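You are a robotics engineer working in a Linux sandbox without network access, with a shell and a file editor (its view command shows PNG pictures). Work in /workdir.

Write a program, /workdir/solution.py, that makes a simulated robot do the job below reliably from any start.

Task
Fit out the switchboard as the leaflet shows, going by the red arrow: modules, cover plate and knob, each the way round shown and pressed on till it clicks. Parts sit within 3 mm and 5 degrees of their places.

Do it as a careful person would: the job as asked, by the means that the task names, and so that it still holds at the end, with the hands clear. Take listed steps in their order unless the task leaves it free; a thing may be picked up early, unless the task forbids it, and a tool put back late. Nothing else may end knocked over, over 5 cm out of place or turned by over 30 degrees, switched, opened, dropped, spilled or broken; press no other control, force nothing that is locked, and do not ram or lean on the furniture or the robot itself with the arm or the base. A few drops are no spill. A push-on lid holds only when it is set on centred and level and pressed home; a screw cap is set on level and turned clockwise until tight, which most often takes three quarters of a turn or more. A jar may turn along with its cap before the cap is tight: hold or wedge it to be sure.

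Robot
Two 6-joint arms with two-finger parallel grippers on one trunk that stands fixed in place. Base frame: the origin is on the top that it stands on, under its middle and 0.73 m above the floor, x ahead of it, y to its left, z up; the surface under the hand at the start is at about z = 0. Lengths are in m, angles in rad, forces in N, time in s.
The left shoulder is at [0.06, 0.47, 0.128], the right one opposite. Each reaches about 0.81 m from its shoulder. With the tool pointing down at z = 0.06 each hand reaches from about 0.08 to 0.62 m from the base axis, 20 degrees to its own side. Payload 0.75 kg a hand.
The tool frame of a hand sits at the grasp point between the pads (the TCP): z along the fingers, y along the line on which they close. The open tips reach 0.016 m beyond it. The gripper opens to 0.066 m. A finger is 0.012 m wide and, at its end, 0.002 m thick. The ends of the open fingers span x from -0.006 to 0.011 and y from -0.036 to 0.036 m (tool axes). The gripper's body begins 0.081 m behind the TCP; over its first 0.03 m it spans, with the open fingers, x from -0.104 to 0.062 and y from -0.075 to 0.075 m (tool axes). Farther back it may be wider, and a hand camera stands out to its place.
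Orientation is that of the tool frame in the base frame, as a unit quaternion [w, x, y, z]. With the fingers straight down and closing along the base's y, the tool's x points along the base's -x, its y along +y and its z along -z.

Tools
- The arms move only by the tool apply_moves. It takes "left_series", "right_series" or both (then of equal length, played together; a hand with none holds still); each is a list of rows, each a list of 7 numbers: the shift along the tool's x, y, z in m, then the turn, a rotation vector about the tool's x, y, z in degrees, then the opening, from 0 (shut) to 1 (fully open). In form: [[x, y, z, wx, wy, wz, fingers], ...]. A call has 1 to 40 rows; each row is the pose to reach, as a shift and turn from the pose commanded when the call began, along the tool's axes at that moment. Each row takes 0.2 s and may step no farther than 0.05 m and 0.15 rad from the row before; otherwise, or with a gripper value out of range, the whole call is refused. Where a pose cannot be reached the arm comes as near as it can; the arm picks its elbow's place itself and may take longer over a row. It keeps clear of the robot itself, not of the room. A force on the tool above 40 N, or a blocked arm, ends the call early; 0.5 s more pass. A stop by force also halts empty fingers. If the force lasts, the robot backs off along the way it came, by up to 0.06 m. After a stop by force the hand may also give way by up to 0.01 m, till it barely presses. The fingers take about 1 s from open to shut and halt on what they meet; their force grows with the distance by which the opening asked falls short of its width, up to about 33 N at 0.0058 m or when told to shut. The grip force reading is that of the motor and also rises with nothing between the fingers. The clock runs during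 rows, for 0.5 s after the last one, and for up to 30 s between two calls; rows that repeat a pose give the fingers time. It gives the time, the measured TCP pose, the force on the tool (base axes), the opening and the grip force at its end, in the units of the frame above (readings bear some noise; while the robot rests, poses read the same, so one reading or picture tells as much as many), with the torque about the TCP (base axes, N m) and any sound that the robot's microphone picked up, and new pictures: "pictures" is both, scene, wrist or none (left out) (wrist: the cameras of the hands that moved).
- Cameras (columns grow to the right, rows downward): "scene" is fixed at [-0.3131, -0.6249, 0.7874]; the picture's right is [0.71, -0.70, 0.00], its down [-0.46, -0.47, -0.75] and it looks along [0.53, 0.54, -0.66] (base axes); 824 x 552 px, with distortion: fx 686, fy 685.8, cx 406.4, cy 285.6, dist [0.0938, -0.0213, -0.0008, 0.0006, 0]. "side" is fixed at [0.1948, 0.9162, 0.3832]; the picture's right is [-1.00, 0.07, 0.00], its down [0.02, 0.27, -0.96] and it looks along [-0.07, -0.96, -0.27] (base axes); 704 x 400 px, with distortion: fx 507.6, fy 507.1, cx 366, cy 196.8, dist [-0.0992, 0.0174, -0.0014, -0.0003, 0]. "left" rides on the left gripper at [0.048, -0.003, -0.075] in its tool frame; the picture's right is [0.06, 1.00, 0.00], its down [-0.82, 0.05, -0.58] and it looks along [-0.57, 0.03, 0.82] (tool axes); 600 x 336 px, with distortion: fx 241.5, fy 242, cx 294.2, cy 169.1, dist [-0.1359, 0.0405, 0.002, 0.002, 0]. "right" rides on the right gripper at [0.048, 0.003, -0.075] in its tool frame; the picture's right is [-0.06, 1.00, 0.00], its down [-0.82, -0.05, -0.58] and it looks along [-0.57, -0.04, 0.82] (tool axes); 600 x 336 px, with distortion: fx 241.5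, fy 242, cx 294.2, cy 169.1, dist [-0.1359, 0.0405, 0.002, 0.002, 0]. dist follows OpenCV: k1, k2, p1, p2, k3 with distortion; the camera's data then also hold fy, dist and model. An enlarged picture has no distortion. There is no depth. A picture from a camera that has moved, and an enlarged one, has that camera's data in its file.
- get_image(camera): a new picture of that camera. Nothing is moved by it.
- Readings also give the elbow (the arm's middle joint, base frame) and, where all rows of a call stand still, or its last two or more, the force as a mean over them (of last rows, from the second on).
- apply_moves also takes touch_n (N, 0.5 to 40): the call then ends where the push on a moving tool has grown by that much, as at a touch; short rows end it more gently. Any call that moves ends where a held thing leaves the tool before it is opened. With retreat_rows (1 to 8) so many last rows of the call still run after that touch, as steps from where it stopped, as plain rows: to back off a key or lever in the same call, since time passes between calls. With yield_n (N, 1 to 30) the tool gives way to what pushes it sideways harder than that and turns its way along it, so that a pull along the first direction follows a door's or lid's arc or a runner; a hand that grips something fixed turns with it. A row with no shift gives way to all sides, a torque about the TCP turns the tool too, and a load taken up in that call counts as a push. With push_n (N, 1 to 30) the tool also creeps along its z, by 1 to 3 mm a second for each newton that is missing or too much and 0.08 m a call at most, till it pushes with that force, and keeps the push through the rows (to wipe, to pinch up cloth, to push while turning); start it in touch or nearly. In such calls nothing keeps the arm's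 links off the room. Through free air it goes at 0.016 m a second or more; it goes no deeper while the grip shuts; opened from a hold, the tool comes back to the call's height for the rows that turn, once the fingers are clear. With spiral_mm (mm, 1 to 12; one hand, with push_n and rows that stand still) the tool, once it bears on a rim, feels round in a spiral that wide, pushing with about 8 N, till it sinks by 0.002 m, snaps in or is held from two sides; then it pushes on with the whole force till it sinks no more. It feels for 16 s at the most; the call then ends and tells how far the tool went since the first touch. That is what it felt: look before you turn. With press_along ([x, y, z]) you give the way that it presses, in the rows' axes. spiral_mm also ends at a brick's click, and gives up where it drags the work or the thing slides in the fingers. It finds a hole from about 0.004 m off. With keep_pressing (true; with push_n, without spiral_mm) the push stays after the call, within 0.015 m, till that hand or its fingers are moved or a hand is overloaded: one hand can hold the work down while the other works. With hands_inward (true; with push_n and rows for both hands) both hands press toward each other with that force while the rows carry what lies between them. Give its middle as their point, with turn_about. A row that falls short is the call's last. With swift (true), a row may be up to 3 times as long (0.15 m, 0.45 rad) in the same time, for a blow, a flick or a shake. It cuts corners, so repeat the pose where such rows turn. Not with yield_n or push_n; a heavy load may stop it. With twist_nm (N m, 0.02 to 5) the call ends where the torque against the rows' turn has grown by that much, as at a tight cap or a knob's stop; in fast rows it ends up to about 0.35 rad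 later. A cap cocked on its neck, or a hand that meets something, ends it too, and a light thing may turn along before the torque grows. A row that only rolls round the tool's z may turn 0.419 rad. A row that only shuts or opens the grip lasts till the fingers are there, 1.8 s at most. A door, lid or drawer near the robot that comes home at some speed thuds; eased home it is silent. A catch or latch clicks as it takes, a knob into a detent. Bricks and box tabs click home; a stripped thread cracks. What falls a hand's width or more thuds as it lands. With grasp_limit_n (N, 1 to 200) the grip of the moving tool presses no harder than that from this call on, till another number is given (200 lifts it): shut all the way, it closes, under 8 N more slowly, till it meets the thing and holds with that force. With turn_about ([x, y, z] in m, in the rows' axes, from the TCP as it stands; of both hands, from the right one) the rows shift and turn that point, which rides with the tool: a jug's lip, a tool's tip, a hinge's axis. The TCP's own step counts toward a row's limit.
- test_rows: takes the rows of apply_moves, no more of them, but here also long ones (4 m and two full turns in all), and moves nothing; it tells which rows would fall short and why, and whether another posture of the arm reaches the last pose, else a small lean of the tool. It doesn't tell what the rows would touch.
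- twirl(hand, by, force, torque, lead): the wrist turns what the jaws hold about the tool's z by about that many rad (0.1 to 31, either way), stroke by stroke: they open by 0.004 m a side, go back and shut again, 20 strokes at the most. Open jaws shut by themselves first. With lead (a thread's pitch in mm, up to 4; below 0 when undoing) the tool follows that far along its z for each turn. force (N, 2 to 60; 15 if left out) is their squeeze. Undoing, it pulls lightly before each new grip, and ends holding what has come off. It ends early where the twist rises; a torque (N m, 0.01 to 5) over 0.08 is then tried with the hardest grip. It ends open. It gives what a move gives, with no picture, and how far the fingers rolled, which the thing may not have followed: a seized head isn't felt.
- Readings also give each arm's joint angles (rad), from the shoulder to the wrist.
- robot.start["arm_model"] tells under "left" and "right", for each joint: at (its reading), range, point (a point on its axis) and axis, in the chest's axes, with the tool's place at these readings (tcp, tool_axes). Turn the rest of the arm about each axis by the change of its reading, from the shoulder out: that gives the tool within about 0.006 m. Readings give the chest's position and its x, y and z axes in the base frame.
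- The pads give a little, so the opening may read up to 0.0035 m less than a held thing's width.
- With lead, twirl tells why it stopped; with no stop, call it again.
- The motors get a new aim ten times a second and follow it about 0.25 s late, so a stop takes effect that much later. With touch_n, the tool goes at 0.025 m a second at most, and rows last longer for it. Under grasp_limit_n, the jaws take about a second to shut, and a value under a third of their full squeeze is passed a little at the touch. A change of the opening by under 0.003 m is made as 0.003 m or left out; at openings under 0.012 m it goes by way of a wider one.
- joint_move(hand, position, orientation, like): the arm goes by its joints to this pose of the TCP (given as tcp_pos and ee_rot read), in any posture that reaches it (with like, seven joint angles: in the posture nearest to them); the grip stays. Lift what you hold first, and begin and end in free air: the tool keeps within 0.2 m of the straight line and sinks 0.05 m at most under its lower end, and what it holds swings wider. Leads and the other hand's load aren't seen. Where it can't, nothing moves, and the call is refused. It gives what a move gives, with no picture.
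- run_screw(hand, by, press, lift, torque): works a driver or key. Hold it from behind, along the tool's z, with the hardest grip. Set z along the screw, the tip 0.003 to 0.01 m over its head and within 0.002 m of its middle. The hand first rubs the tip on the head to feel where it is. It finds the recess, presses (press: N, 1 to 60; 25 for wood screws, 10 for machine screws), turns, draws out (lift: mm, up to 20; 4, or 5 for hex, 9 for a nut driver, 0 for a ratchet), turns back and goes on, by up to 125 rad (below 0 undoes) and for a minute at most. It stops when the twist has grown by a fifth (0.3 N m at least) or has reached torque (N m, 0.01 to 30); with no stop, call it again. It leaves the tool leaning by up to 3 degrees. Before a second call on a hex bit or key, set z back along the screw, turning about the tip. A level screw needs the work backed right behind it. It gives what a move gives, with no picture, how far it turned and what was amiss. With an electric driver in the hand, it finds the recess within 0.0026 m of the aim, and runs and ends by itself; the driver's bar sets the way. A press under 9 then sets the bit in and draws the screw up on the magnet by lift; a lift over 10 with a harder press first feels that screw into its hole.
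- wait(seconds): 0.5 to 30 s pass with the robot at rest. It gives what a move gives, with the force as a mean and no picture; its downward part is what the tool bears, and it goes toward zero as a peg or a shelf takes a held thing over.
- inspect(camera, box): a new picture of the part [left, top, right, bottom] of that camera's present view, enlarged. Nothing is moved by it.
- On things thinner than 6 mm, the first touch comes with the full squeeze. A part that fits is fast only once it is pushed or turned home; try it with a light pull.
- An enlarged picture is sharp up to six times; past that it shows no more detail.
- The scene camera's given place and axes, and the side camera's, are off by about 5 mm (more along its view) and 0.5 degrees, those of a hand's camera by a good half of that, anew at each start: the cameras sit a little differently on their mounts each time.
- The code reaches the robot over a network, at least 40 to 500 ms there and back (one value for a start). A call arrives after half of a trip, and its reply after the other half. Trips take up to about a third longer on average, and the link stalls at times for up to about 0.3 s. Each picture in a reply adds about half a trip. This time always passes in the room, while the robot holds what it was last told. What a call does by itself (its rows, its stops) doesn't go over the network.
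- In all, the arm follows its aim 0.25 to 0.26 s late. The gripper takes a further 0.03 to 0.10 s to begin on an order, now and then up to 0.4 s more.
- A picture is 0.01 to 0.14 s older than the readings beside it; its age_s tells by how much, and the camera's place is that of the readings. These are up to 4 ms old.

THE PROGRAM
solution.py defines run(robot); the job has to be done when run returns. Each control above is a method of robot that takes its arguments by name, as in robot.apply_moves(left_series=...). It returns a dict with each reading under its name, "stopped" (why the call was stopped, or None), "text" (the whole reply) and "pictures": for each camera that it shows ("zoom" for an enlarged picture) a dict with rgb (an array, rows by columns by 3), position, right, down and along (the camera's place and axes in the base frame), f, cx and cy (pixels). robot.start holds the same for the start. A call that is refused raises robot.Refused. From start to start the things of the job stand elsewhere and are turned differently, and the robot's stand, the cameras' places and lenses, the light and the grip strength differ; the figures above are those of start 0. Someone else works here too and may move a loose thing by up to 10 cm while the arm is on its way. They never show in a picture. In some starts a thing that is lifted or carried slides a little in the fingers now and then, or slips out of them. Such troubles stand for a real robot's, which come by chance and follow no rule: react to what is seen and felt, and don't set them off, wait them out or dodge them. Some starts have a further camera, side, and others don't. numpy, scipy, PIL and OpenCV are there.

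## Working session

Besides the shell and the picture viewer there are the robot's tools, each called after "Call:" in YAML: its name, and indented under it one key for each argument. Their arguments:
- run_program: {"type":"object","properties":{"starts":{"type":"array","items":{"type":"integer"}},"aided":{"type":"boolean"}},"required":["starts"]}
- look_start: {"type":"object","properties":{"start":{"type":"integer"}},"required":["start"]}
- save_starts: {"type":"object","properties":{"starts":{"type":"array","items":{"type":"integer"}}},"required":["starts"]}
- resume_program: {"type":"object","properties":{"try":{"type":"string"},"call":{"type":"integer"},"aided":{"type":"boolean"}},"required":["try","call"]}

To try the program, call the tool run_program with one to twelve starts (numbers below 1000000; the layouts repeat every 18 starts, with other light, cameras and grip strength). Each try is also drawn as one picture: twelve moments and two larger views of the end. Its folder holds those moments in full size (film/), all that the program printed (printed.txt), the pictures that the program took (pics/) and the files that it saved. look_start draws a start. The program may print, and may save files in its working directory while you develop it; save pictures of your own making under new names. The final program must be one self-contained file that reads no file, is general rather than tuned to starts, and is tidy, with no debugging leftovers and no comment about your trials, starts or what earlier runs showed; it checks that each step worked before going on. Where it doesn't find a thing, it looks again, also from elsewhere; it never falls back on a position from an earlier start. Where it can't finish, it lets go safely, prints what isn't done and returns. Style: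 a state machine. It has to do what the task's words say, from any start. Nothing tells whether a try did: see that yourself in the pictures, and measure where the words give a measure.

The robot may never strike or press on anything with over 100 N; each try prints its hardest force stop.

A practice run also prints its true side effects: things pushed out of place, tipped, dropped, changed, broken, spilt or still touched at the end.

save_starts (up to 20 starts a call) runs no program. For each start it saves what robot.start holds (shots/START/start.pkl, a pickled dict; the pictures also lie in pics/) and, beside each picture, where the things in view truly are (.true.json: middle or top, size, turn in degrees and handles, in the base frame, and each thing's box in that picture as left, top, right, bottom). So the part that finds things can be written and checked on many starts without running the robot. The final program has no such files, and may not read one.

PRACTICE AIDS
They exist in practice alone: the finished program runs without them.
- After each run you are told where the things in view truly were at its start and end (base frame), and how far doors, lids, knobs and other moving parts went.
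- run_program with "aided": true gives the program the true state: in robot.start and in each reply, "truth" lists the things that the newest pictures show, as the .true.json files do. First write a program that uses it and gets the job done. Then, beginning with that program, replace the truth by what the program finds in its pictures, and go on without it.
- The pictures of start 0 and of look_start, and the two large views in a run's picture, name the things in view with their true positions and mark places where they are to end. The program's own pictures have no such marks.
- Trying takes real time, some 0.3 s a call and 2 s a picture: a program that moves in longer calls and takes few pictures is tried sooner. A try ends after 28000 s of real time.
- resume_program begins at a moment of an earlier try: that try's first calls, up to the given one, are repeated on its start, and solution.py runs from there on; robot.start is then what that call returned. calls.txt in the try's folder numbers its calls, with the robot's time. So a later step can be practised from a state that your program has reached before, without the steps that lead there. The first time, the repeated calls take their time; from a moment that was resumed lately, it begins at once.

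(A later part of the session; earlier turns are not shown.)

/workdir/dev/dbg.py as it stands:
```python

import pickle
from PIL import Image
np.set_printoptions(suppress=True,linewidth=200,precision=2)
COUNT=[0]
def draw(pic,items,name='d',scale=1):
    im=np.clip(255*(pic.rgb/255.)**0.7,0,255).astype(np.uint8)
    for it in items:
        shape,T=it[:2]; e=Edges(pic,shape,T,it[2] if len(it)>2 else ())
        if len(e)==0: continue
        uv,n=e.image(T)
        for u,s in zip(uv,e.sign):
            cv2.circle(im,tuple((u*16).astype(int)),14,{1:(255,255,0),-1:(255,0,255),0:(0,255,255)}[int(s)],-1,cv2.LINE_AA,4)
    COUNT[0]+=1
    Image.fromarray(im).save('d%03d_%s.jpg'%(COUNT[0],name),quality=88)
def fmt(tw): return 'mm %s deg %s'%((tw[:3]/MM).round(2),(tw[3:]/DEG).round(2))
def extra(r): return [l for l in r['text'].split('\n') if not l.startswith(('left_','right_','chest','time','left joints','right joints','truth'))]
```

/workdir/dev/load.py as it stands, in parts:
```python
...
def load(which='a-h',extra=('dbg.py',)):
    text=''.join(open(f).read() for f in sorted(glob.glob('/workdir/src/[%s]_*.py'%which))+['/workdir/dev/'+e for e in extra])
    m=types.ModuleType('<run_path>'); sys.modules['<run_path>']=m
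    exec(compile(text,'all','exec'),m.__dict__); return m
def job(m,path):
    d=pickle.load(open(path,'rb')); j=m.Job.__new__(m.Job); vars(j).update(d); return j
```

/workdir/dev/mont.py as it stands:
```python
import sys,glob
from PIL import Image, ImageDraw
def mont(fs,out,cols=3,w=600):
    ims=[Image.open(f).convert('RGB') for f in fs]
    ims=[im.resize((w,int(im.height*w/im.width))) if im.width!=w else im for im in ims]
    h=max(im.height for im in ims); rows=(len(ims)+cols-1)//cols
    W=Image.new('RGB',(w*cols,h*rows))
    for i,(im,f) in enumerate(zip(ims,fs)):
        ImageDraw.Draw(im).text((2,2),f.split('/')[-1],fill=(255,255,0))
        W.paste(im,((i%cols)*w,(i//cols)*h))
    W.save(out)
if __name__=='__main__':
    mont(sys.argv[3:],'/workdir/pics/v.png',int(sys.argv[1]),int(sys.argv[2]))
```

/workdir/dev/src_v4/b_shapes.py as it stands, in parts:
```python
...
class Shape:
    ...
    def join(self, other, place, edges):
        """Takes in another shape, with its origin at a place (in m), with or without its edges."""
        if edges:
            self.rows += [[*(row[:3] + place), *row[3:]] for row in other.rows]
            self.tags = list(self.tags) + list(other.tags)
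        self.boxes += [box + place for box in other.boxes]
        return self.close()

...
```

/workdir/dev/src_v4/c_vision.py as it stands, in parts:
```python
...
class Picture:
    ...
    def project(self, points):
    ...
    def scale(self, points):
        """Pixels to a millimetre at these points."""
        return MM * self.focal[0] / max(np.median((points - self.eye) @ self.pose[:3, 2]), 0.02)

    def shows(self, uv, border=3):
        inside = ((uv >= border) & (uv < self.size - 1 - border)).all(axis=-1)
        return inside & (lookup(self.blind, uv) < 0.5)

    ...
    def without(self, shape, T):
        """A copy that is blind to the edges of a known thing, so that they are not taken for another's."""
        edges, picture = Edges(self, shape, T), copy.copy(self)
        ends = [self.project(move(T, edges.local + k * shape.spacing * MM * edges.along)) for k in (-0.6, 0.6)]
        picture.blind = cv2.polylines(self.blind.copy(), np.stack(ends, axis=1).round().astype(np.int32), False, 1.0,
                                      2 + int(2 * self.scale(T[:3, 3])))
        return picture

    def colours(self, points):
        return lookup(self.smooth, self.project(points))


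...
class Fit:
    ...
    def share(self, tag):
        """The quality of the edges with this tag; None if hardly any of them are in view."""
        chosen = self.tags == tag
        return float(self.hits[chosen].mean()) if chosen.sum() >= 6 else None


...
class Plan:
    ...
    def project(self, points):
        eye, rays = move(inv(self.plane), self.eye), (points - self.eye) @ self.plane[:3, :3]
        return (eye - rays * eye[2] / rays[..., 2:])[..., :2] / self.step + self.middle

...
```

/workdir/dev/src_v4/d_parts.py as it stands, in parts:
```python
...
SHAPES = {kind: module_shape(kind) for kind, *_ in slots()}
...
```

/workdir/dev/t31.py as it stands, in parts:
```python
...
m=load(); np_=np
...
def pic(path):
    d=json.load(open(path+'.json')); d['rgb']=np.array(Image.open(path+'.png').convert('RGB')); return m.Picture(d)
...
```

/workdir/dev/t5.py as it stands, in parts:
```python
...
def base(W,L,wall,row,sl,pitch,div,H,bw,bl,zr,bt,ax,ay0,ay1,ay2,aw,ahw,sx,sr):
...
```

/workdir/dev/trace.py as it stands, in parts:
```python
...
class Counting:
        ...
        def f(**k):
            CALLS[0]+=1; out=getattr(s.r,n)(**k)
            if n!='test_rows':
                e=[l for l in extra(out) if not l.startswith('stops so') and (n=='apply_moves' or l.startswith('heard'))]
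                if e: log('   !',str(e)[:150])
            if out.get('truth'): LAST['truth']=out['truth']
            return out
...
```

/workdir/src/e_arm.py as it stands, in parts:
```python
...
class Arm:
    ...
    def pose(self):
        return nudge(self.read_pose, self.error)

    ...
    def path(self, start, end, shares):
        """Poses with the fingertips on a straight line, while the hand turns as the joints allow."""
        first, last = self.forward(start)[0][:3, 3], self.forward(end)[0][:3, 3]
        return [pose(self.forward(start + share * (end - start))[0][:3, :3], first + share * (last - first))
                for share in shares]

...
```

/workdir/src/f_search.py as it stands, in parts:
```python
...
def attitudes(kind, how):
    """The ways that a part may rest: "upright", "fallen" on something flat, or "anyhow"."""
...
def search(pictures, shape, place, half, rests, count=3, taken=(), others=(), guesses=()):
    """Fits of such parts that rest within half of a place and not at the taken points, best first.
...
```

```bash
cd /workdir; ls runs/034_start188 | head -50; ls runs/034_start188/pics | head -40; head -60 runs/034_start188/trace.txt; cat dev/t31.py dev/load.py
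```

```text
calls.txt
d001_search_base.jpg
d002_base.jpg
d003_base.jpg
d004_base.jpg
d005_base.jpg
d006_base.jpg
d007_search_switch.jpg
d008_search_plate.jpg
d009_search_regulator.jpg
d010_search_charger.jpg
d011_search_socket.jpg
d012_search_regulator.jpg
d013_regulator.jpg
d014_regulator.jpg
d015_regulator.jpg
d016_regulator.jpg
d017_base.jpg
d018_regulator.jpg
d019_base.jpg
d020_base.jpg
d021_base.jpg
d022_search_socket.jpg
d023_socket.jpg
d024_socket.jpg
d025_socket.jpg
d026_socket.jpg
d027_base.jpg
d028_base.jpg
d029_base.jpg
d030_base.jpg
d031_base.jpg
d032_search_socket.jpg
d033_search_socket.jpg
d034_search_socket.jpg
d035_search_socket.jpg
d036_socket.jpg
d037_socket.jpg
d038_socket.jpg
d039_socket.jpg
d040_base.jpg
d041_socket.jpg
d042_base.jpg
d043_base.jpg
d044_base.jpg
d045_search_charger.jpg
d046_charger.jpg
d047_search_charger.jpg
d048_charger.jpg
d049_charger.jpg
000_left.json
000_left.png
000_right.json
000_right.png
000_scene.json
000_scene.png
000_side.json
000_side.png
003_zoom.json
003_zoom.png
007_zoom.json
007_zoom.png
009_zoom.json
009_zoom.png
012_zoom.json
012_zoom.png
018_zoom.json
018_zoom.png
023_zoom.json
023_zoom.png
030_zoom.json
030_zoom.png
035_zoom.json
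035_zoom.png
038_zoom.json
038_zoom.png
040_zoom.json
040_zoom.png
043_zoom.json
043_zoom.png
045_zoom.json
045_zoom.png
048_zoom.json
048_zoom.png
050_zoom.json
050_zoom.png
053_zoom.json
053_zoom.png
055_zoom.json
055_zoom.png
get_ready switch call 0 t 0
find_base switch call 6 t 12
   search 1 base [290.0 120.0 4.0] p1 n1 0s 0.93 [189.7 -0.6 55.9] y-90 t0
   see 2 base q0.92 v0.98 [-0.5 0.6 0.9] [-0.0 -0.2 -0.0]
   see 3 base q0.91 v0.95 [-8.4 -10.9 5.1] [-2.3 -0.3 2.4]
   see 4 base q0.96 v0.59 [0.3 0.2 0.3] [-0.1 0.3 0.2]
   see 5 base q0.86 v0.96 [20.7 4.6 1.5] [-0.9 -1.8 -2.0]
   see 6 base q0.89 v0.64 [-1.3 0.9 1.1] [0.1 0.0 0.2]
   search 7 switch [290.0 120.0 3.0] p1 n1 0s 0.92 [306.5 176.5 33.5] y-90 t1 | 0.92 [306.5 236.4 33.5] y-90 t1 | 0.92 [221.5 176.5 33.6] y-90 t0 | 0.90 [221.6 236.4 33.5] y-90 t0
   search 8 plate [290.0 -120.0 15.0] p1 n1 1s 0.64 [257.5 -224.0 23.2] y90 t1
   search 9 regulator [50.0 120.0 3.0] p1 n1 1s 0.87 [131.6 171.6 33.9] y-90 t0
   search 10 charger [50.0 -120.0 3.0] p1 n1 1s 0.89 [102.2 -190.5 31.1] y90 t1
   search 11 socket [50.0 360.0 3.0] p1 n1 1s 0.90 [131.7 251.4 33.5] y-90 t0
approach regulator call 46 t 96
   plan left 0.2s seat w45/58 z[-0.01 -0.17 -0.98] x[0.0 1.0 -0.2]
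   search 12 regulator [132.0 172.0 4.0] p1 n1 0s 0.97 [131.6 170.7 33.4] y-90 t0
grasp regulator call 52 t 104
   plan left 0.5s seat w45/58 z[0.0 -0.17 -0.98] x[-0.0 1.0 -0.2]
   settle [0.6 -0.5 -0.2] [1.0 -6.0 -2.0]
   see 13 regulator q0.92 v1.00 [1.1 0.3 1.8] [-0.2 0.1 0.2]
   settle [-0.6 -0.4 -0.4] [0.0 -0.0 3.0]
   see 14 regulator q0.91 v1.00 [0.7 0.2 -0.1] [0.1 0.0 -0.0]
   settle [1.1 0.4 0.1] [0.0 0.0 3.0]
   grip 0.0 43.8
   see 15 regulator q0.82 v0.82 [0.0 -0.9 0.7] [0.1 0.2 0.1]
insert regulator call 62 t 114
   see 16 regulator q0.80 v0.83 [0.1 -0.0 -0.1] [0.0 0.2 0.1]
   see 17 base q0.97 v0.25 [1.0 0.5 2.0] [-0.0 0.2 0.1]
   descend 1.0 [-0.2 0.5 9.7] [0.2 0.2 0.4] F[1.0 -1.0 3.0]
   see 18 regulator q0.82 v0.83 [-0.0 0.0 0.1] [0.1 0.0 0.1]
   see 19 base q0.98 v0.22 [0.1 -0.2 0.1] [0.1 0.0 0.1]
   DROP regulator [46.4 35.7 65.1] y0 t1
TROUBLE test drop ['insert:1815', 'descend:827']
   truth [221.0 -40.0 64.0] y-90 t0
recover regulator call 78 t 135
   grip 66.0 66.1
press regulator call 82 t 138
   see 20 base q0.91 v0.38 [-0.3 -0.3 -2.2] [-0.0 -0.3 -0.2]
   off [-0.1 -0.2 1.4 0.4 -0.0 -0.3]
   grip 31.0 31.0
   descend 0.8 [1.0 -0.9 1.1]
   push 2 [0.7 0.0 -0.6] [3.0 -7.0 11.0]
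   push 7 [0.7 0.1 -0.8] [2.0 -6.0 13.0]
   push 12 [0.6 0.5 -0.9] [0.0 1.0 14.0]
   ! ['heard: snap']
   push 16 [0.6 0.5 -1.5] [-0.0 1.0 18.0]
   push 0 [0.5 0.8 -1.3] [-1.0 5.0 2.0]
   see 21 base q0.90 v0.37 [-0.2 0.4 -0.0] [0.1 -0.1 -0.1]
   off [0.1 -0.1 -0.0 0.4 -0.1 -0.3]
approach socket call 101 t 159
   plan left 0.1s seat w45/58 z[-0.01 0.0 -1.0] x[0.0 1.0 0.0]
   search 22 socket [132.0 251.0 3.0] p1 n1 0s 0.94 [131.6 250.1 33.6] y-90 t0
grasp socket call 107 t 164
   plan left 0.5s seat w45/58 z[0.0 0.0 -1.0] x[-0.0 1.0 0.0]
   settle [-0.3 0.6 -0.7] [-2.0 4.0 0.0]
   see 23 socket q0.93 v1.00 [0.5 0.3 -0.3] [-0.1 -0.1 0.2]
   settle [0.9 0.5 0.5] [-0.0 -0.0 4.0]
   see 24 socket q0.93 v1.00 [0.3 0.0 0.1] [0.0 -0.0 0.0]
   settle [0.6 0.4 0.5] [1.0 -0.0 3.0]
   grip 0.0 43.8
import sys,json,os; sys.path.insert(0,'/workdir/dev')
from load import *
from PIL import Image
m=load(); np_=np
st=pickle.load(open('/workdir/shots/0/start.pkl','rb'))
class R: start=st
NOM={s:m.Arm(R,s).mount for s in ('left','right')}
def pic(path):
    d=json.load(open(path+'.json')); d['rgb']=np.array(Image.open(path+'.png').convert('RGB')); return m.Picture(d)
def finger_pics(r):
    out=[]
    for f in sorted(glob.glob(r+'/pics/0[01]*_zoom.json'))[:2]:
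        p=pic(f[:-5]); side='left' if p.eye[1]>0 else 'right'; out.append((side,p,p.pose@NOM[side]))
    return out
if __name__=='__main__':
    os.makedirs('/tmp/f',exist_ok=True); os.chdir('/tmp/f'); os.system('rm -f /tmp/f/*')
    for r in sys.argv[1:]:
        for side,p,hand in finger_pics('/workdir/runs/'+r):
            shape=m.finger_shape(0.066)
            fit=m.Fit([p],shape,hand,m.stiffness(3,0.4),(5,4,3,2,1.5,1,0.6,0.5))
            M=m.inv(fit.pose)@p.pose
            print(r,side,'q%.2f'%fit.quality,(M[:3,3]*1000).round(1))
            m.draw(p,[(shape,fit.pose)],r+side)
import sys,types,pickle,glob,numpy as np
def load(which='a-h',extra=('dbg.py',)):
    text=''.join(open(f).read() for f in sorted(glob.glob('/workdir/src/[%s]_*.py'%which))+['/workdir/dev/'+e for e in extra])
    m=types.ModuleType('<run_path>'); sys.modules['<run_path>']=m
    exec(compile(text,'all','exec'),m.__dict__); return m
def job(m,path):
    d=pickle.load(open(path,'rb')); j=m.Job.__new__(m.Job); vars(j).update(d); return j
```

```bash
cd /workdir; cat src/e_arm.py; cat src/a_geometry.py | sed -n 1,60p
```

```text
# --------------------------------------------------------------------- arm

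JOINTS = [0, 1, 3, 4, 5, 6]
TIP = shift(3 * MM, 0, 16.5 * MM)
DOWN = np.diag([-1.0, 1.0, -1.0])
FULL_WIDTH = 66 * MM
JOINT_STIFFNESS = np.array([54.0, 330, 285, 12.5, 46, 12.5])
RUN_UP = np.array([0.02, 0, 0, -0.044, 0, 0.03])


class Trouble(Exception):
    """A step did not go as planned."""


class BaseLost(Trouble):
    """The base is not where it was."""


class Listener:
    """The robot's controls, with a count of the sounds that their replies tell of."""

    def __init__(self, robot):
        self.robot, self.start, self.heard = robot, robot.start, Counter()

    def __getattr__(self, name):
        def control(**arguments):
            reply = getattr(self.robot, name)(**arguments)
            for line in reply["text"].splitlines():
                if line.startswith("heard"):
                    self.heard.update(re.findall("[a-z]+", line))
            return reply
        return control

    @property
    def clicks(self):
        return self.heard["snap"]

    @property
    def pops(self):
        return self.heard["pop"]

    @property
    def caught(self):
        """How many parts have clicked home and not come loose again."""
        return self.clicks - self.pops


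class Arm:
    """One arm with its camera. Poses are those of the point between the fingertips, in the tool's axes.

    The joints rest beside their order by a sag and by their friction, and the hand lies beside its
    reading by an error. Both are learnt on the way.
    """

    def __init__(self, robot, side):
        self.robot, self.side = robot, side
        model = robot.start["arm_model"][side]
        chest = pose(np.transpose(robot.start["chest axes"]), robot.start["chest position"])
        self.zero = np.array(model["at"])[JOINTS]
        self.limits = np.array(model["range"])[JOINTS]
        self.pivots = move(chest, model["point"])[JOINTS]
        self.axes = unit(np.array(model["axis"])[JOINTS]) @ chest[:3, :3].T
        self.zero_pose = chest @ pose(Rotation.from_matrix(np.transpose(model["tool_axes"])).as_matrix(),
                                      model["tcp"]) @ TIP
        self.error, self.sag = np.zeros(6), np.zeros(6)
        self.take(robot.start)
        self.order = self.joints
        self.opening = self.width
        self.lens = Picture(robot.start["pictures"][side])
        self.mount = inv(self.lens.pose) @ self.read_pose

    def forward(self, joints):
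        """The hand's pose at these joint angles, and its Jacobian."""
        T, axes, pivots = np.eye(4), [], []
        for axis, pivot, angle in zip(self.axes, self.pivots, joints - self.zero):
            axes.append(T[:3, :3] @ axis)
            pivots.append(move(T, pivot))
            turn = rot(axis * angle)
            T = T @ pose(turn, pivot - turn @ pivot)
        T = T @ self.zero_pose
        return T, np.r_[np.cross(axes, T[:3, 3] - pivots).T, np.transpose(axes)]

    def solve(self, T, joints):
        """The joint angles for a pose, from a guess near to them."""
        for _ in range(40):
            here, jacobian = self.forward(joints)
            miss = gap(here, T)
            if np.abs(miss).max() < 1e-6:
                break
            step = np.linalg.solve(jacobian.T @ jacobian + 1e-7 * np.eye(6), jacobian.T @ miss)
            joints = joints + step * min(1, 0.5 / np.abs(step).max(initial=1e-9))
        return joints

    def posture(self, T, spare=0.0):
        """The joint angles that bring the hand to a pose, elbow up and with an angle to spare; else None."""
        axes, (shoulder, elbow, wrist) = self.axes, self.pivots[[1, 2, 4]]
        motion = nudge(T, -self.error) @ inv(self.zero_pose)
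        target, upper, fore = move(motion, wrist) - shoulder, elbow - shoulder, wrist - elbow
        cosine = (target @ target - upper @ upper - fore @ fore) / (2 * norm(upper) * norm(fore))
        if abs(cosine) > np.cos(0.2 + spare):
            return None
        swing = angle_about(axes[0], wrist - shoulder, target)
        bend = np.arccos(cosine) - angle_about(axes[2], upper, fore)
        pitch = angle_about(axes[1], upper + rot(axes[2] * bend) @ fore, rot(axes[0] * -swing) @ target)
        rest = (rot(axes[0] * swing) @ rot(axes[1] * (pitch + bend))).T @ motion[:3, :3]
        nod = np.arccos(np.clip(axes[3] @ rest @ axes[5], -1, 1)) - angle_about(axes[4], axes[3], axes[5])
        twist = angle_about(axes[3], rot(axes[4] * nod) @ axes[5], rest @ axes[5])
        roll = angle_about(axes[5], axes[4], (rot(axes[3] * twist) @ rot(axes[4] * nod)).T @ rest @ axes[4])
        joints = wrap(self.zero + (swing, pitch, bend, twist, nod, roll))
        inside = (joints > self.limits[:, 0] + 0.06 + spare) & (joints < self.limits[:, 1] - 0.06 - spare)
        return joints if inside.all() and joints[4] > 0.25 + spare and abs(joints[3]) < 1.7 - spare else None

    def within_reach(self, T, most_roll, spare):
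        """Whether the arm gets over a pose with that much of its reach to spare, and its wrist rolled no farther."""
        beyond = moved(T, 0.07 * EZ + spare * unit((T[:3, 3] - self.pivots[0]) * (1, 1, 0)))
        return all(joints is not None and abs(joints[5]) < most_roll for joints in map(self.posture, (T, beyond)))

    def take(self, reply):
        """Keeps the readings of a reply."""
        def reading(name):
            return reply[f"{self.side}_{name}"]
        turn = Rotation.from_quat(np.roll(reading("ee_rot"), -1)).as_matrix()
        self.read_pose = pose(turn, reading("tcp_pos")) @ TIP
        self.joints = self.solve(self.read_pose, np.array(reading("joint angles"))[JOINTS])
        self.width = reading("width")
        self.force = np.array(reply.get(f"{self.side}_mean force") or reading("ft_force"))
        self.reply = reply

    @property
    def pose(self):
        return nudge(self.read_pose, self.error)

    @property
    def touches(self):
        """Whether the hand bears on something below it."""
        return self.force[2] > 10

    def friction(self, joints):
        """How far each joint trails its order on the move."""
        reach = norm((self.forward(joints)[0][:3, 3] - self.pivots[0])[:2])
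        return np.array([2.7, 2 + 19 * reach, 6, 4, 3, 3]) * 1e-3

    def reach(self, T):
        joints = self.posture(T)
        if joints is None:
            raise Trouble("a pose is out of reach")
        return joints

    def path(self, start, end, shares):
        """Poses with the fingertips on a straight line, while the hand turns as the joints allow."""
        first, last = self.forward(start)[0][:3, 3], self.forward(end)[0][:3, 3]
        return [pose(self.forward(start + share * (end - start))[0][:3, :3], first + share * (last - first))
                for share in shares]

    def rows(self, path):
        origin, rows = TIP @ inv(self.forward(self.order)[0]), []
        for T in path:
            step = origin @ T @ inv(TIP)
            rows.append([*step[:3, 3].tolist(), *np.degrees(rotvec(step[:3, :3])).tolist(),
                         float(np.clip(self.opening / FULL_WIDTH, 0, 1))])
        return {f"{self.side}_series": rows}

    def drive(self, order, speed=0.2, rest=1):
        """Brings the order to these joint angles."""
        start = self.order
        sketch = self.path(start, order, np.linspace(0, 1, 9))
        travel, turning = (8 * max(norm(gap(a, b)[part]) for a, b in zip(sketch, sketch[1:]))
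                           for part in (slice(3), slice(3, 6)))
        count = int(1.25 * max(travel / (0.2 * speed), turning / 0.135, (travel + 0.02 * turning) / 0.045)) + 1
        shares = np.arange(1, count + 1) / count
        shares = np.r_[shares - 0.25 * np.sin(2 * np.pi * shares) / (2 * np.pi), np.ones(rest)]
        for at in range(0, len(shares), 30):
            part = shares[at:at + 30]
            path = self.path(start, order, part)
            self.take(self.robot.apply_moves(**self.rows(path)))
            if self.reply["stopped"]:
                self.order = self.joints
                raise Trouble(self.reply["stopped"])
            if "out of reach" in self.reply["text"]:
                self.order = self.joints + self.sag
                raise Trouble("the arm falls short of a pose")
            self.order = self.solve(path[-1], start + part[-1] * (order - start))

    def go(self, T, speed=0.2, rest=1, learn=True):
        """A move through free air; without learn it may end in a touch."""
        joints, before = self.reach(T), self.joints
        friction = self.friction(joints)
        self.drive(joints + self.sag + friction * np.tanh((joints - before) / 0.002), speed, rest)
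        if learn and not self.touches:
            travel, lag = self.joints - before, self.order - self.joints
            self.sag = np.where(np.abs(travel) > 0.003, 0.3 * self.sag + 0.7 * (lag - friction * np.sign(travel)),
                                np.clip(self.sag, lag - 1.3 * friction, lag + 1.3 * friction))

    def settle(self, T, tolerance, speed=0.05):
        """Goes to a pose, and corrects a few times until the fingertips are that near to it."""
        for _ in range(4):
            self.go(T, speed)
            if norm(gap(self.pose, T)[:3]) < tolerance or self.touches:
                break

    def lead(self, T):
        """The joints at a pose, and by how much their friction holds them back as the hand comes down to it."""
        joints = self.reach(T)
        way = np.where(RUN_UP == 0, np.sign(joints - self.reach(moved(T, 0.02 * EZ))), np.sign(RUN_UP))
        return joints, self.friction(joints) * way

    def descend(self, T, learn=0.0):
        """Comes straight down to a pose. Each joint takes the same run-up each time, so the move repeats."""
        joints, drag = self.lead(T)
        top = self.reach(moved(T, 34 * MM * EZ)) + self.sag
        self.drive(top + np.where(RUN_UP == 0, -drag, drag), 0.08, 0)
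        self.drive(top - drag - RUN_UP, 0.1, 0)
        self.drive(self.reach(moved(T, 24 * MM * EZ)) + self.sag + drag, 0.03, 0)
        self.drive(joints + self.sag + drag, 0.03)
        if not self.touches:
            self.sag = self.sag + learn * (joints - self.joints)

    def sink(self, T):
        """Goes on down to a pose, after descend."""
        joints, drag = self.lead(T)
        self.drive(joints + self.sag + drag, 0.02)

    def push(self, T, force):
        """Leans straight down on a pose with about that force."""
        joints, drag = self.lead(T)
        torques = -force * self.forward(joints)[1][2]
        self.drive(joints + self.sag + drag * (RUN_UP == 0) + torques / JOINT_STIFFNESS, 0.02, 2)

    def lift(self, height, speed=0.1):
        self.go(moved(self.pose, height * EZ), speed)

    def grip(self, opening):
        self.opening = opening
        self.drive(self.order)

    def clears_robot(self, poses):
        """Whether the robot lets the hand go through these poses."""
        joints = [self.order] + [self.posture(T) for T in poses]
        if any(posture is None for posture in joints):
            return False
        path = [T for a, b in zip(joints, joints[1:]) for T in self.path(a, b, (0.25, 0.5, 0.75, 1))]
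        return "fall short" not in self.robot.test_rows(**self.rows(path))["text"]

    def look(self, points, at_fingers=False):
        """A picture from the hand, enlarged to just hold these points."""
        self.lens.pose = self.pose @ inv(self.mount)
        picture = enlarge(self.robot, self.side, self.lens, points)
        if not at_fingers:
            hide_fingers(picture, self.pose, self.width)
        return picture

    def find_mount(self):
        """Finds where the open fingers lie before the camera."""
        shape = finger_shape(self.width)
        picture = self.look(move(self.pose, shape.point), at_fingers=True)
        offsets = np.array(list(itertools.product((0, 4, -4, 8, -8), (0, 5, -5), (0, 6, -6, 12, -12)))) * MM
        fit = best_fit(Fit([picture], shape, moved(self.pose, picture.pose[:3, :3] @ offset), stiffness(5, 0.4),
                           (4, 3, 2, 1.5, 1, 0.6, 0.5)) for offset in offsets)
        if fit.quality > 0.85:
            self.mount = inv(picture.pose) @ fit.pose
        return fit.quality > 0.85


def enlarge(robot, camera, lens, points):
    """An enlarged picture that holds these points; lens is a whole picture from the camera's present pose."""
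    uv = np.clip(lens.project(points), 0, lens.size)
    span = np.clip((np.ptp(uv, axis=0) / lens.size).max(), 1 / 7, 1) * lens.size
    corner = np.clip((uv.min(axis=0) + uv.max(axis=0) - span) / 2, 0, lens.size - span)
    reply = robot.inspect(camera=camera, box=[int(v) for v in (*corner, *(corner + span))])
    picture = Picture(reply["pictures"]["zoom"])
    picture.pose = lens.pose
    return picture


def around(T, half):
    """The corners of a box about a pose; its half sizes are in mm."""
    return move(T, np.array(list(itertools.product((-1, 1), repeat=3))) * half * MM)
"""Fits out the switchboard: nine modules, the cover plate and the knob, in the leaflet's order.

Each thing is located by fitting its edges to pictures. The scene camera finds the parts roughly. The hands' cameras
measure each part before it is taken, in the fingers and in its seat, and they measure the base, which cancels the
arms' errors. A part that cannot be seated from the way it lies is first turned over on the free table.
"""
import contextlib
import copy
import functools
import itertools
import re
from collections import Counter
from dataclasses import dataclass

import cv2
import numpy as np
from scipy.ndimage import gaussian_filter1d
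from scipy.spatial.transform import Rotation

MM = 1e-3
DEG = np.pi / 180
EX, EY, EZ = np.eye(3)


# ---------------------------------------------------------------- geometry

def rot(vector):
    return cv2.Rodrigues(np.asarray(vector, float))[0]


def rotvec(matrix):
    return Rotation.from_matrix(matrix).as_rotvec()


def pose(turn=None, place=(0, 0, 0)):
    T = np.eye(4)
    if turn is not None:
        T[:3, :3] = turn
    T[:3, 3] = place
    return T


def shift(x=0.0, y=0.0, z=0.0):
    return pose(place=(x, y, z))


def spin(axis, angle):
    return pose(rot(np.asarray(axis) * angle))


def inv(T):
    return pose(T[:3, :3].T, -T[:3, :3].T @ T[:3, 3])


def move(T, points):
    return np.asarray(points) @ T[:3, :3].T + T[:3, 3]


def moved(T, by):
    """T shifted by a vector in the frame that it is given in."""
```

```bash
cd /workdir/dev; cat > t44.py <<'E'
from t31 import *
os.makedirs('/tmp/f',exist_ok=True); os.chdir('/tmp/f'); os.system('rm -f /tmp/f/*')
r='/workdir/runs/034_start188'
j=job(m,sorted(glob.glob(r+'/job*.pkl'))[0])
print(j.base[:3,3],j.floor)
names=sorted(glob.glob(r+'/pics/0[3-5]*_zoom.json'))
print([n[-13:-10] for n in names])
for n,spot in zip(names[2:10],m.FAR_PATCHES):
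    p=pic(n[:-5]); p.pose=j.scene.pose
    place=np.r_[spot,j.floor]
    m.plausible=lambda *a: True
    fits=m.search([p.without(j.assembly,j.base)],m.SHAPES['knob'],place,0.125,m.attitudes('knob','upright'),6,[],[(j.assembly,j.base)])
    print(n[-13:-10],spot,p.scale(place).round(2),[(round(f.quality,2),round(f.seen,2),f.share('mark') and round(f.share('mark'),2),(f.pose[:3,3]*1000).round().tolist()) for f in fits[:3]])
    m.draw(p,[(m.SHAPES['knob'],f.pose) for f in fits[:2]],'k')
E
python3 t44.py; ls /tmp/f; python3 - <<'E'
import json
for t in json.load(open('/workdir/shots/8/pics/000_scene.true.json')) if __import__('os').path.exists('/workdir/shots/8/pics/000_scene.true.json') else []: print(t if isinstance(t,str) else (t['name'],t.get('centre')))
E
```

```text
[ 0.18 -0.    0.06] 0.002948064033935091
['030', '035', '038', '040', '043', '045', '048', '050', '053', '055', '058']
038 (0.29, 0.12) 0.92 []
040 (0.29, -0.12) 1.48 []
043 (0.29, 0.36) 2.51 []
045 (0.29, -0.36) 1.3 []
048 (0.05, 0.12) 2.91 []
050 (0.05, -0.12) 1.51 []
053 (0.05, 0.36) 2.35 []
055 (0.05, -0.36) 1.33 []
d001_k.jpg
d002_k.jpg
d003_k.jpg
d004_k.jpg
d005_k.jpg
d006_k.jpg
d007_k.jpg
d008_k.jpg
time_s
things
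```

```bash
cd /workdir; grep -n inspect runs/034_start188/calls.txt | head -24; python3 dev/mont.py 3 560 runs/034_start188/pics/0{35,38,40,43,45,48,50,53,55}_zoom.png
```

```text
3:3 4.4 s inspect
6:6 8.2 s inspect
8:8 11.2 s inspect
10:10 13.0 s inspect
15:15 19.5 s inspect
19:19 24.7 s inspect
24:24 36.5 s inspect
28:28 41.8 s inspect
30:30 48.4 s inspect
32:32 50.1 s inspect
34:34 54.6 s inspect
36:36 59.0 s inspect
38:38 62.3 s inspect
40:40 65.2 s inspect
42:42 68.9 s inspect
44:44 72.1 s inspect
46:46 74.8 s inspect
52:52 85.4 s inspect
56:56 88.5 s inspect
58:58 90.2 s inspect
62:62 95.9 s inspect
66:66 102.5 s inspect
67:67 102.8 s inspect
72:72 109.0 s inspect
```

View /workdir/pics/v.png

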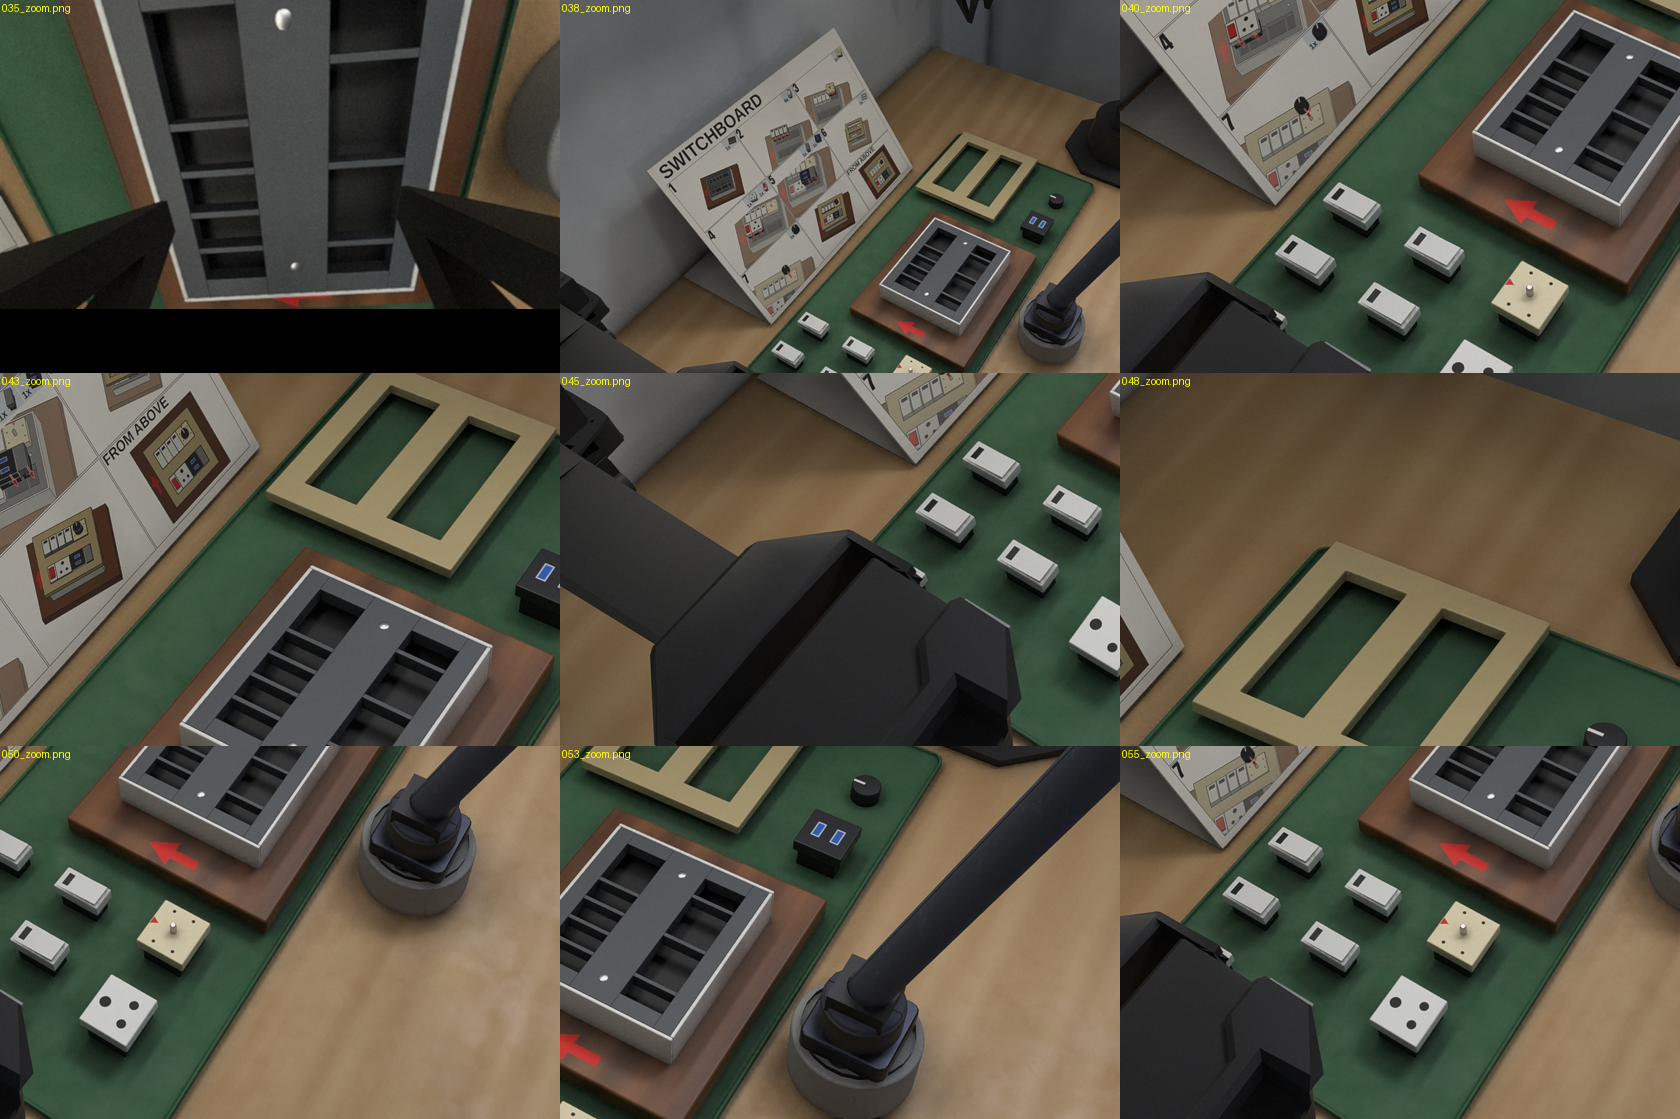

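```bash
cd /workdir/dev; sed -i "s/0\[3-5\]\*_zoom/0[3-6]*_zoom/; s/names\[2:10\]/names[3:11]/" t44.py; python3 t44.py; python3 mont.py 2 800 /tmp/f/d006_k.jpg /tmp/f/d008_k.jpg
```

```text
[ 0.18 -0.    0.06] 0.002948064033935091
['030', '035', '038', '040', '043', '045', '048', '050', '053', '055', '058', '065']
040 (0.29, 0.12) 1.67 []
043 (0.29, -0.12) 1.92 [(np.float64(0.44), 1.0, 0.68, [401.0, -132.0, 19.0])]
045 (0.29, 0.36) 1.9 []
048 (0.29, -0.36) 2.12 []
050 (0.05, 0.12) 1.72 [(np.float64(0.41), 1.0, 0.81, [-11.0, -3.0, 19.0]), (np.float64(0.4), 1.0, 0.78, [-22.0, -3.0, 19.0])]
053 (0.05, -0.12) 1.75 []
055 (0.05, 0.36) 2.01 []
058 (0.05, -0.36) 2.01 [(np.float64(0.74), 1.0, 0.48, [101.0, -273.0, 20.0])]
```

View /workdir/pics/v.png

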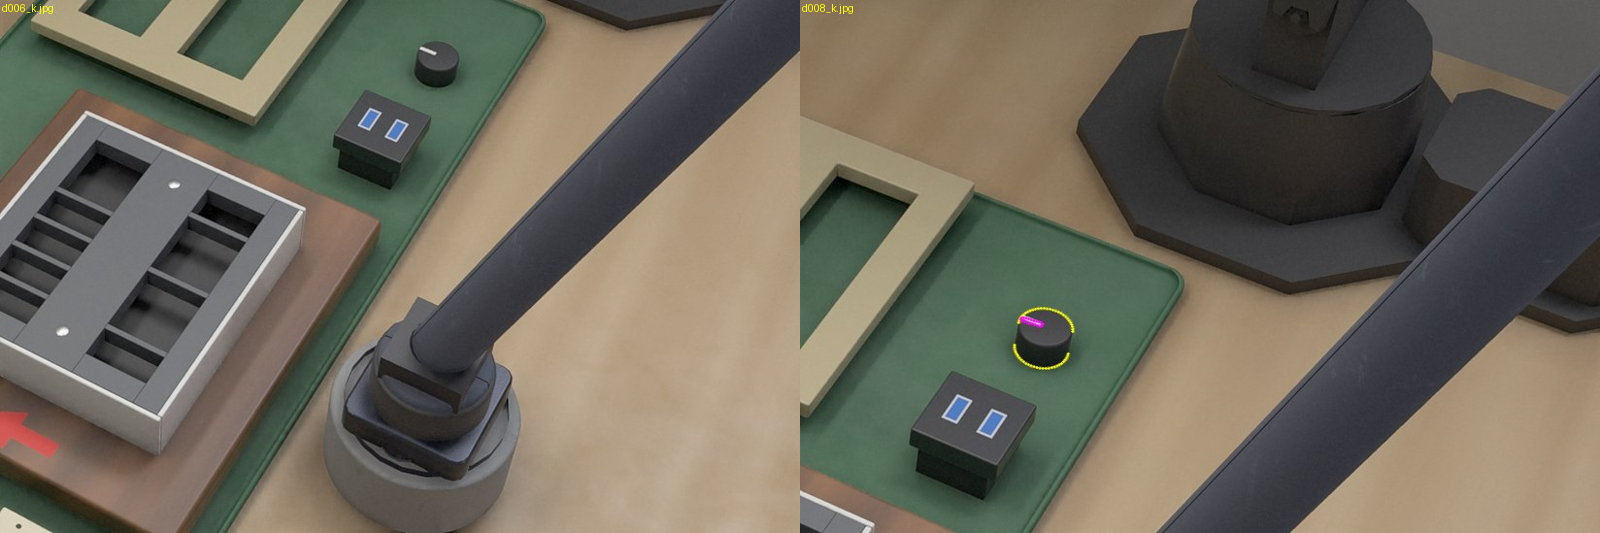

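```bash
cd /workdir; grep -n -i "blank" runs/034_start188/trace.txt | cut -c1-190 | head -70; cat dev/t43.py
```

```text
192:   search 72 blank [290.0 -120.0 3.0] p1 n7 1s 0.74 [374.5 -138.3 10.8] y10 t122 | 0.74 [375.0 -151.9 10.3] y-6 t122
193:approach blank call 355 t 512
195:   search 73 blank [387.0 -138.0 -0.0] p1 n8 1s 
196:dismiss blank call 366 t 527
198:   search 75 blank [160.0 -400.0 3.0] p1 n1 0s 0.61 [190.2 -347.7 29.6] y-91 t2 | 0.57 [209.6 -348.2 29.9] y-91 t2
199:approach blank call 407 t 576
201:   search 76 blank [190.0 -347.0 -1.0] p1 n1 0s 0.56 [194.8 -339.9 28.0] y-89 t2
202:grasp blank call 412 t 581
205:   see 77 blank q0.67 v1.00 [1.1 0.1 2.4] [6.9 0.7 0.5]
207:   see 78 blank q0.62 v1.00 [-2.0 -1.1 -4.1] [8.6 1.4 0.2]
208:grasp blank call 418 t 585
211:   see 79 blank q0.62 v1.00 [3.0 -1.2 7.4] [0.0 -0.6 -0.2]
213:   see 80 blank q0.67 v1.00 [-0.2 0.4 -1.4] [-1.0 -0.1 0.0]
217:TROUBLE the fingers missed the blank ['grasp:1756']
219:recover blank call 428 t 597
221:lose blank call 432 t 602
222:   search 81 blank [198.0 -337.0 3.0] p1 n7 1s 0.61 [182.7 -229.2 28.0] y173 t101
223:approach blank call 436 t 606
225:   search 82 blank [181.0 -244.0 5.0] p1 n8 1s 0.61 [182.9 -226.1 19.6] y180 t0
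226:grasp blank call 441 t 610
228:TROUBLE there is no way to take the blank ['grasp:1733']
230:recover blank call 442 t 612
232:approach blank call 446 t 614
235:   search 83 blank [183.0 -226.0 -5.0] p1 n1 0s 
236:   search 84 blank [183.0 -226.0 -5.0] p1 n1 0s 0.72 [183.3 -248.4 20.3] y-1 t0 | 0.68 [183.6 -229.4 20.6] y-1 t0 | 0.68 [183.9 -214.1 21.1] y179 t0
237:approach blank call 454 t 621
240:   search 85 blank [183.0 -248.0 -5.0] p1 n1 0s 
241:dismiss blank call 462 t 627
242:   search 86 blank [183.0 -248.0 3.0] p1 n7 1s 0.68 [183.7 -234.6 4.0] y-1 t172
243:approach blank call 466 t 630
245:   search 87 blank [183.0 -236.0 1.0] p1 n8 1s 
246:dismiss blank call 475 t 641
247:   search 88 blank [198.0 -337.0 3.0] p1 n7 1s 0.58 [180.7 -240.2 28.8] y177 t21
248:   search 89 blank [198.0 -337.0 3.0] p1 n46 2s 0.65 [193.1 -343.5 30.3] y89 t23
249:approach blank call 481 t 652
251:   search 90 blank [188.0 -340.0 -5.0] p1 n8 0s 
252:dismiss blank call 489 t 659
253:   search 91 blank [188.0 -340.0 3.0] p1 n7 0s 0.60 [214.1 -313.9 9.5] y-90 t153
254:approach blank call 493 t 662
256:   search 92 blank [210.0 -320.0 0.0] p1 n8 0s 
257:   search 93 blank [210.0 -320.0 0.0] p1 n8 0s 0.63 [178.3 -309.7 2.5] y-2 t176
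258:approach blank call 501 t 669
260:   search 94 blank [178.0 -311.0 1.0] p1 n8 0s 
261:   search 95 blank [178.0 -311.0 1.0] p1 n8 0s 0.61 [194.3 -339.5 33.9] y88 t5
262:approach blank call 510 t 678
264:   search 96 blank [193.0 -339.0 2.0] p1 n8 1s 0.71 [192.6 -342.4 33.1] y90 t8
265:grasp blank call 515 t 683
268:   see 97 blank q0.66 v1.00 [0.0 1.3 -2.4] [0.6 0.0 0.3]
270:   see 98 blank q0.64 v1.00 [-0.4 0.8 -1.9] [2.5 0.1 0.1]
274:TROUBLE the fingers missed the blank ['grasp:1756']
276:recover blank call 526 t 696
278:lose blank call 530 t 698
279:   search 99 blank [195.0 -337.0 3.0] p1 n7 0s 0.61 [181.0 -228.3 27.9] y-174 t100
280:approach blank call 534 t 702
282:   search 100 blank [183.0 -243.0 6.0] p1 n8 0s 0.64 [184.6 -251.6 19.5] y-179 t1
283:grasp blank call 539 t 708
285:TROUBLE there is no way to take the blank ['grasp:1733']
287:recover blank call 540 t 709
289:approach blank call 544 t 712
292:   search 101 blank [184.0 -252.0 -5.0] p1 n1 0s 0.64 [183.8 -251.0 20.2] y-179 t0 | 0.60 [183.6 -244.2 20.3] y1 t0
293:grasp blank call 549 t 718
295:TROUBLE there is no way to take the blank ['grasp:1733']
297:recover blank call 550 t 720
299:approach blank call 554 t 722
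302:   search 102 blank [184.0 -251.0 -5.0] p1 n1 0s 0.65 [184.0 -250.5 20.2] y1 t0 | 0.60 [183.9 -244.5 20.2] y1 t0
303:grasp blank call 558 t 724
305:dismiss blank call 558 t 725
306:   search 103 blank [195.0 -337.0 3.0] p1 n46 2s 0.65 [196.4 -343.2 30.4] y90 t22
307:approach blank call 568 t 738
309:   search 104 blank [192.0 -340.0 -5.0] p1 n8 0s 0.69 [195.8 -341.9 32.6] y-89 t9
import glob,re,numpy as np,collections
S=collections.defaultdict(list)
for f in sorted(glob.glob('/workdir/runs/02[3-9]_*/trace.txt')+glob.glob('/workdir/runs/03*/trace.txt')+glob.glob('/workdir/runs/04*/trace.txt')):
    L=open(f).read().split('\n'); state=None; pend=[]; first=True
    for l in L:
        if l and not l.startswith((' ','TROUBLE')):
            w=l.split()
            if len(w)>2 and w[2]=='call':
                state=w[0]
                if state=='approach': first=False
                if state in('insert','set_down'):
                    for k,v in pend: S[k].append((v,f.split('/')[3]))
                if state not in ('grasp',): pend=[]
        m=re.match(r'\s+search \d+ (\w+) \[.*?\] p(\d) n(\d+) \d+s (.*)',l)
        if m and m.group(4):
            qs=[(float(x.split()[0]),int(x.split()[-1][1:])) for x in m.group(4).split(' | ')]
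            if state=='approach': pend=[(('approach',m.group(1),'up' if qs[0][1]<6 else 'tilt'),qs[0][0])]
            if first and state=='find_base': S[('survey',m.group(1),'up')]+=[(q,f.split('/')[3]) for q,t in qs]
        m=re.match(r'\s+see \d+ (\w+) q([\d.]+) v1.00',l)
        if m and state=='grasp' and pend: pend.append((('grasp',m.group(1),pend[0][0][2]),float(m.group(2))))
for k in sorted(S):
    v=np.array([x[0] for x in S[k]]); print(k,len(v),np.percentile(v,[0,2,10,50,90]).round(2),[x for x in sorted(S[k])[:3]])
```

```bash
cd /workdir/dev; cat > t45.py <<'E'
from t31 import *
for s in range(18):
    out=[]
    for cam in ('scene','left','right','side'):
        f='/workdir/shots/%d/pics/000_%s'%(s,cam)
        if not os.path.exists(f+'.png'): continue
        p=pic(f); things=json.load(open(f+'.true.json'))['things']
        for t in things:
            n=t['name']
            if 'blank' in n or 'plate' in n:
                c=np.array(t['centre']); 
                top=c+[0,0,t['size'][2]/2]
                if not p.shows(p.project(top[None]))[0]: continue
                col=p.colours(top[None])[0]+10
                out.append('%s %s %.2f/%d'%(cam[:2],'B' if 'blank' in n else 'P',col.min()/col.max(),col.mean()))
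    print(s,' | '.join(out))
E
python3 t45.py
```

```text
0 sc B 0.91/95 | sc P 0.72/151 | si B 0.96/83 | si P 0.71/142
1 sc B 0.98/152 | sc P 0.72/157 | si B 0.79/137 | si P 0.58/166
2 sc B 0.99/153 | sc P 0.70/165 | le B 0.96/123 | si B 0.97/162 | si P 0.69/154
3 sc B 0.98/133 | sc P 0.77/101 | si B 0.98/175 | si P 0.70/163
4 sc B 0.98/113 | sc P 0.67/140 | si B 1.00/117 | si P 0.67/124
5 sc B 0.93/116 | sc P 0.71/144 | si B 0.99/123 | si P 0.68/135
6 sc B 0.87/122 | sc P 0.76/143 | le B 0.76/64 | si B 0.86/170 | si P 0.76/133
7 sc B 0.95/86 | sc P 0.73/42 | si B 0.94/133 | si P 0.73/148
8 sc B 1.00/135 | sc P 0.67/145 | si B 0.98/109 | si P 0.68/111
9 sc B 0.90/65 | sc P 0.74/148 | si B 0.93/65 | si P 0.77/158
10 sc B 0.88/118 | sc P 0.78/157 | si B 0.91/158 | si P 0.76/148
11 sc B 0.94/77 | sc P 0.72/126 | si B 0.97/86 | si P 0.72/117
12 sc B 0.97/144 | sc P 0.69/152 | le B 0.71/67 | si B 0.95/122 | si P 0.77/112
13 sc B 0.88/72 | sc P 0.77/149 | si B 0.89/143 | si P 0.78/160
14 sc B 0.58/151 | sc P 0.66/174 | si B 0.96/171 | si P 0.77/58
15 sc B 0.77/91 | sc P 0.74/163 | si B 0.76/129 | si P 0.70/123
16 sc B 0.72/84 | sc P 0.76/61 | si B 0.88/85 | si P 0.73/114
17 sc B 0.92/136 | sc P 0.74/138 | le B 0.90/103 | si B 0.85/127 | si P 0.68/137
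```

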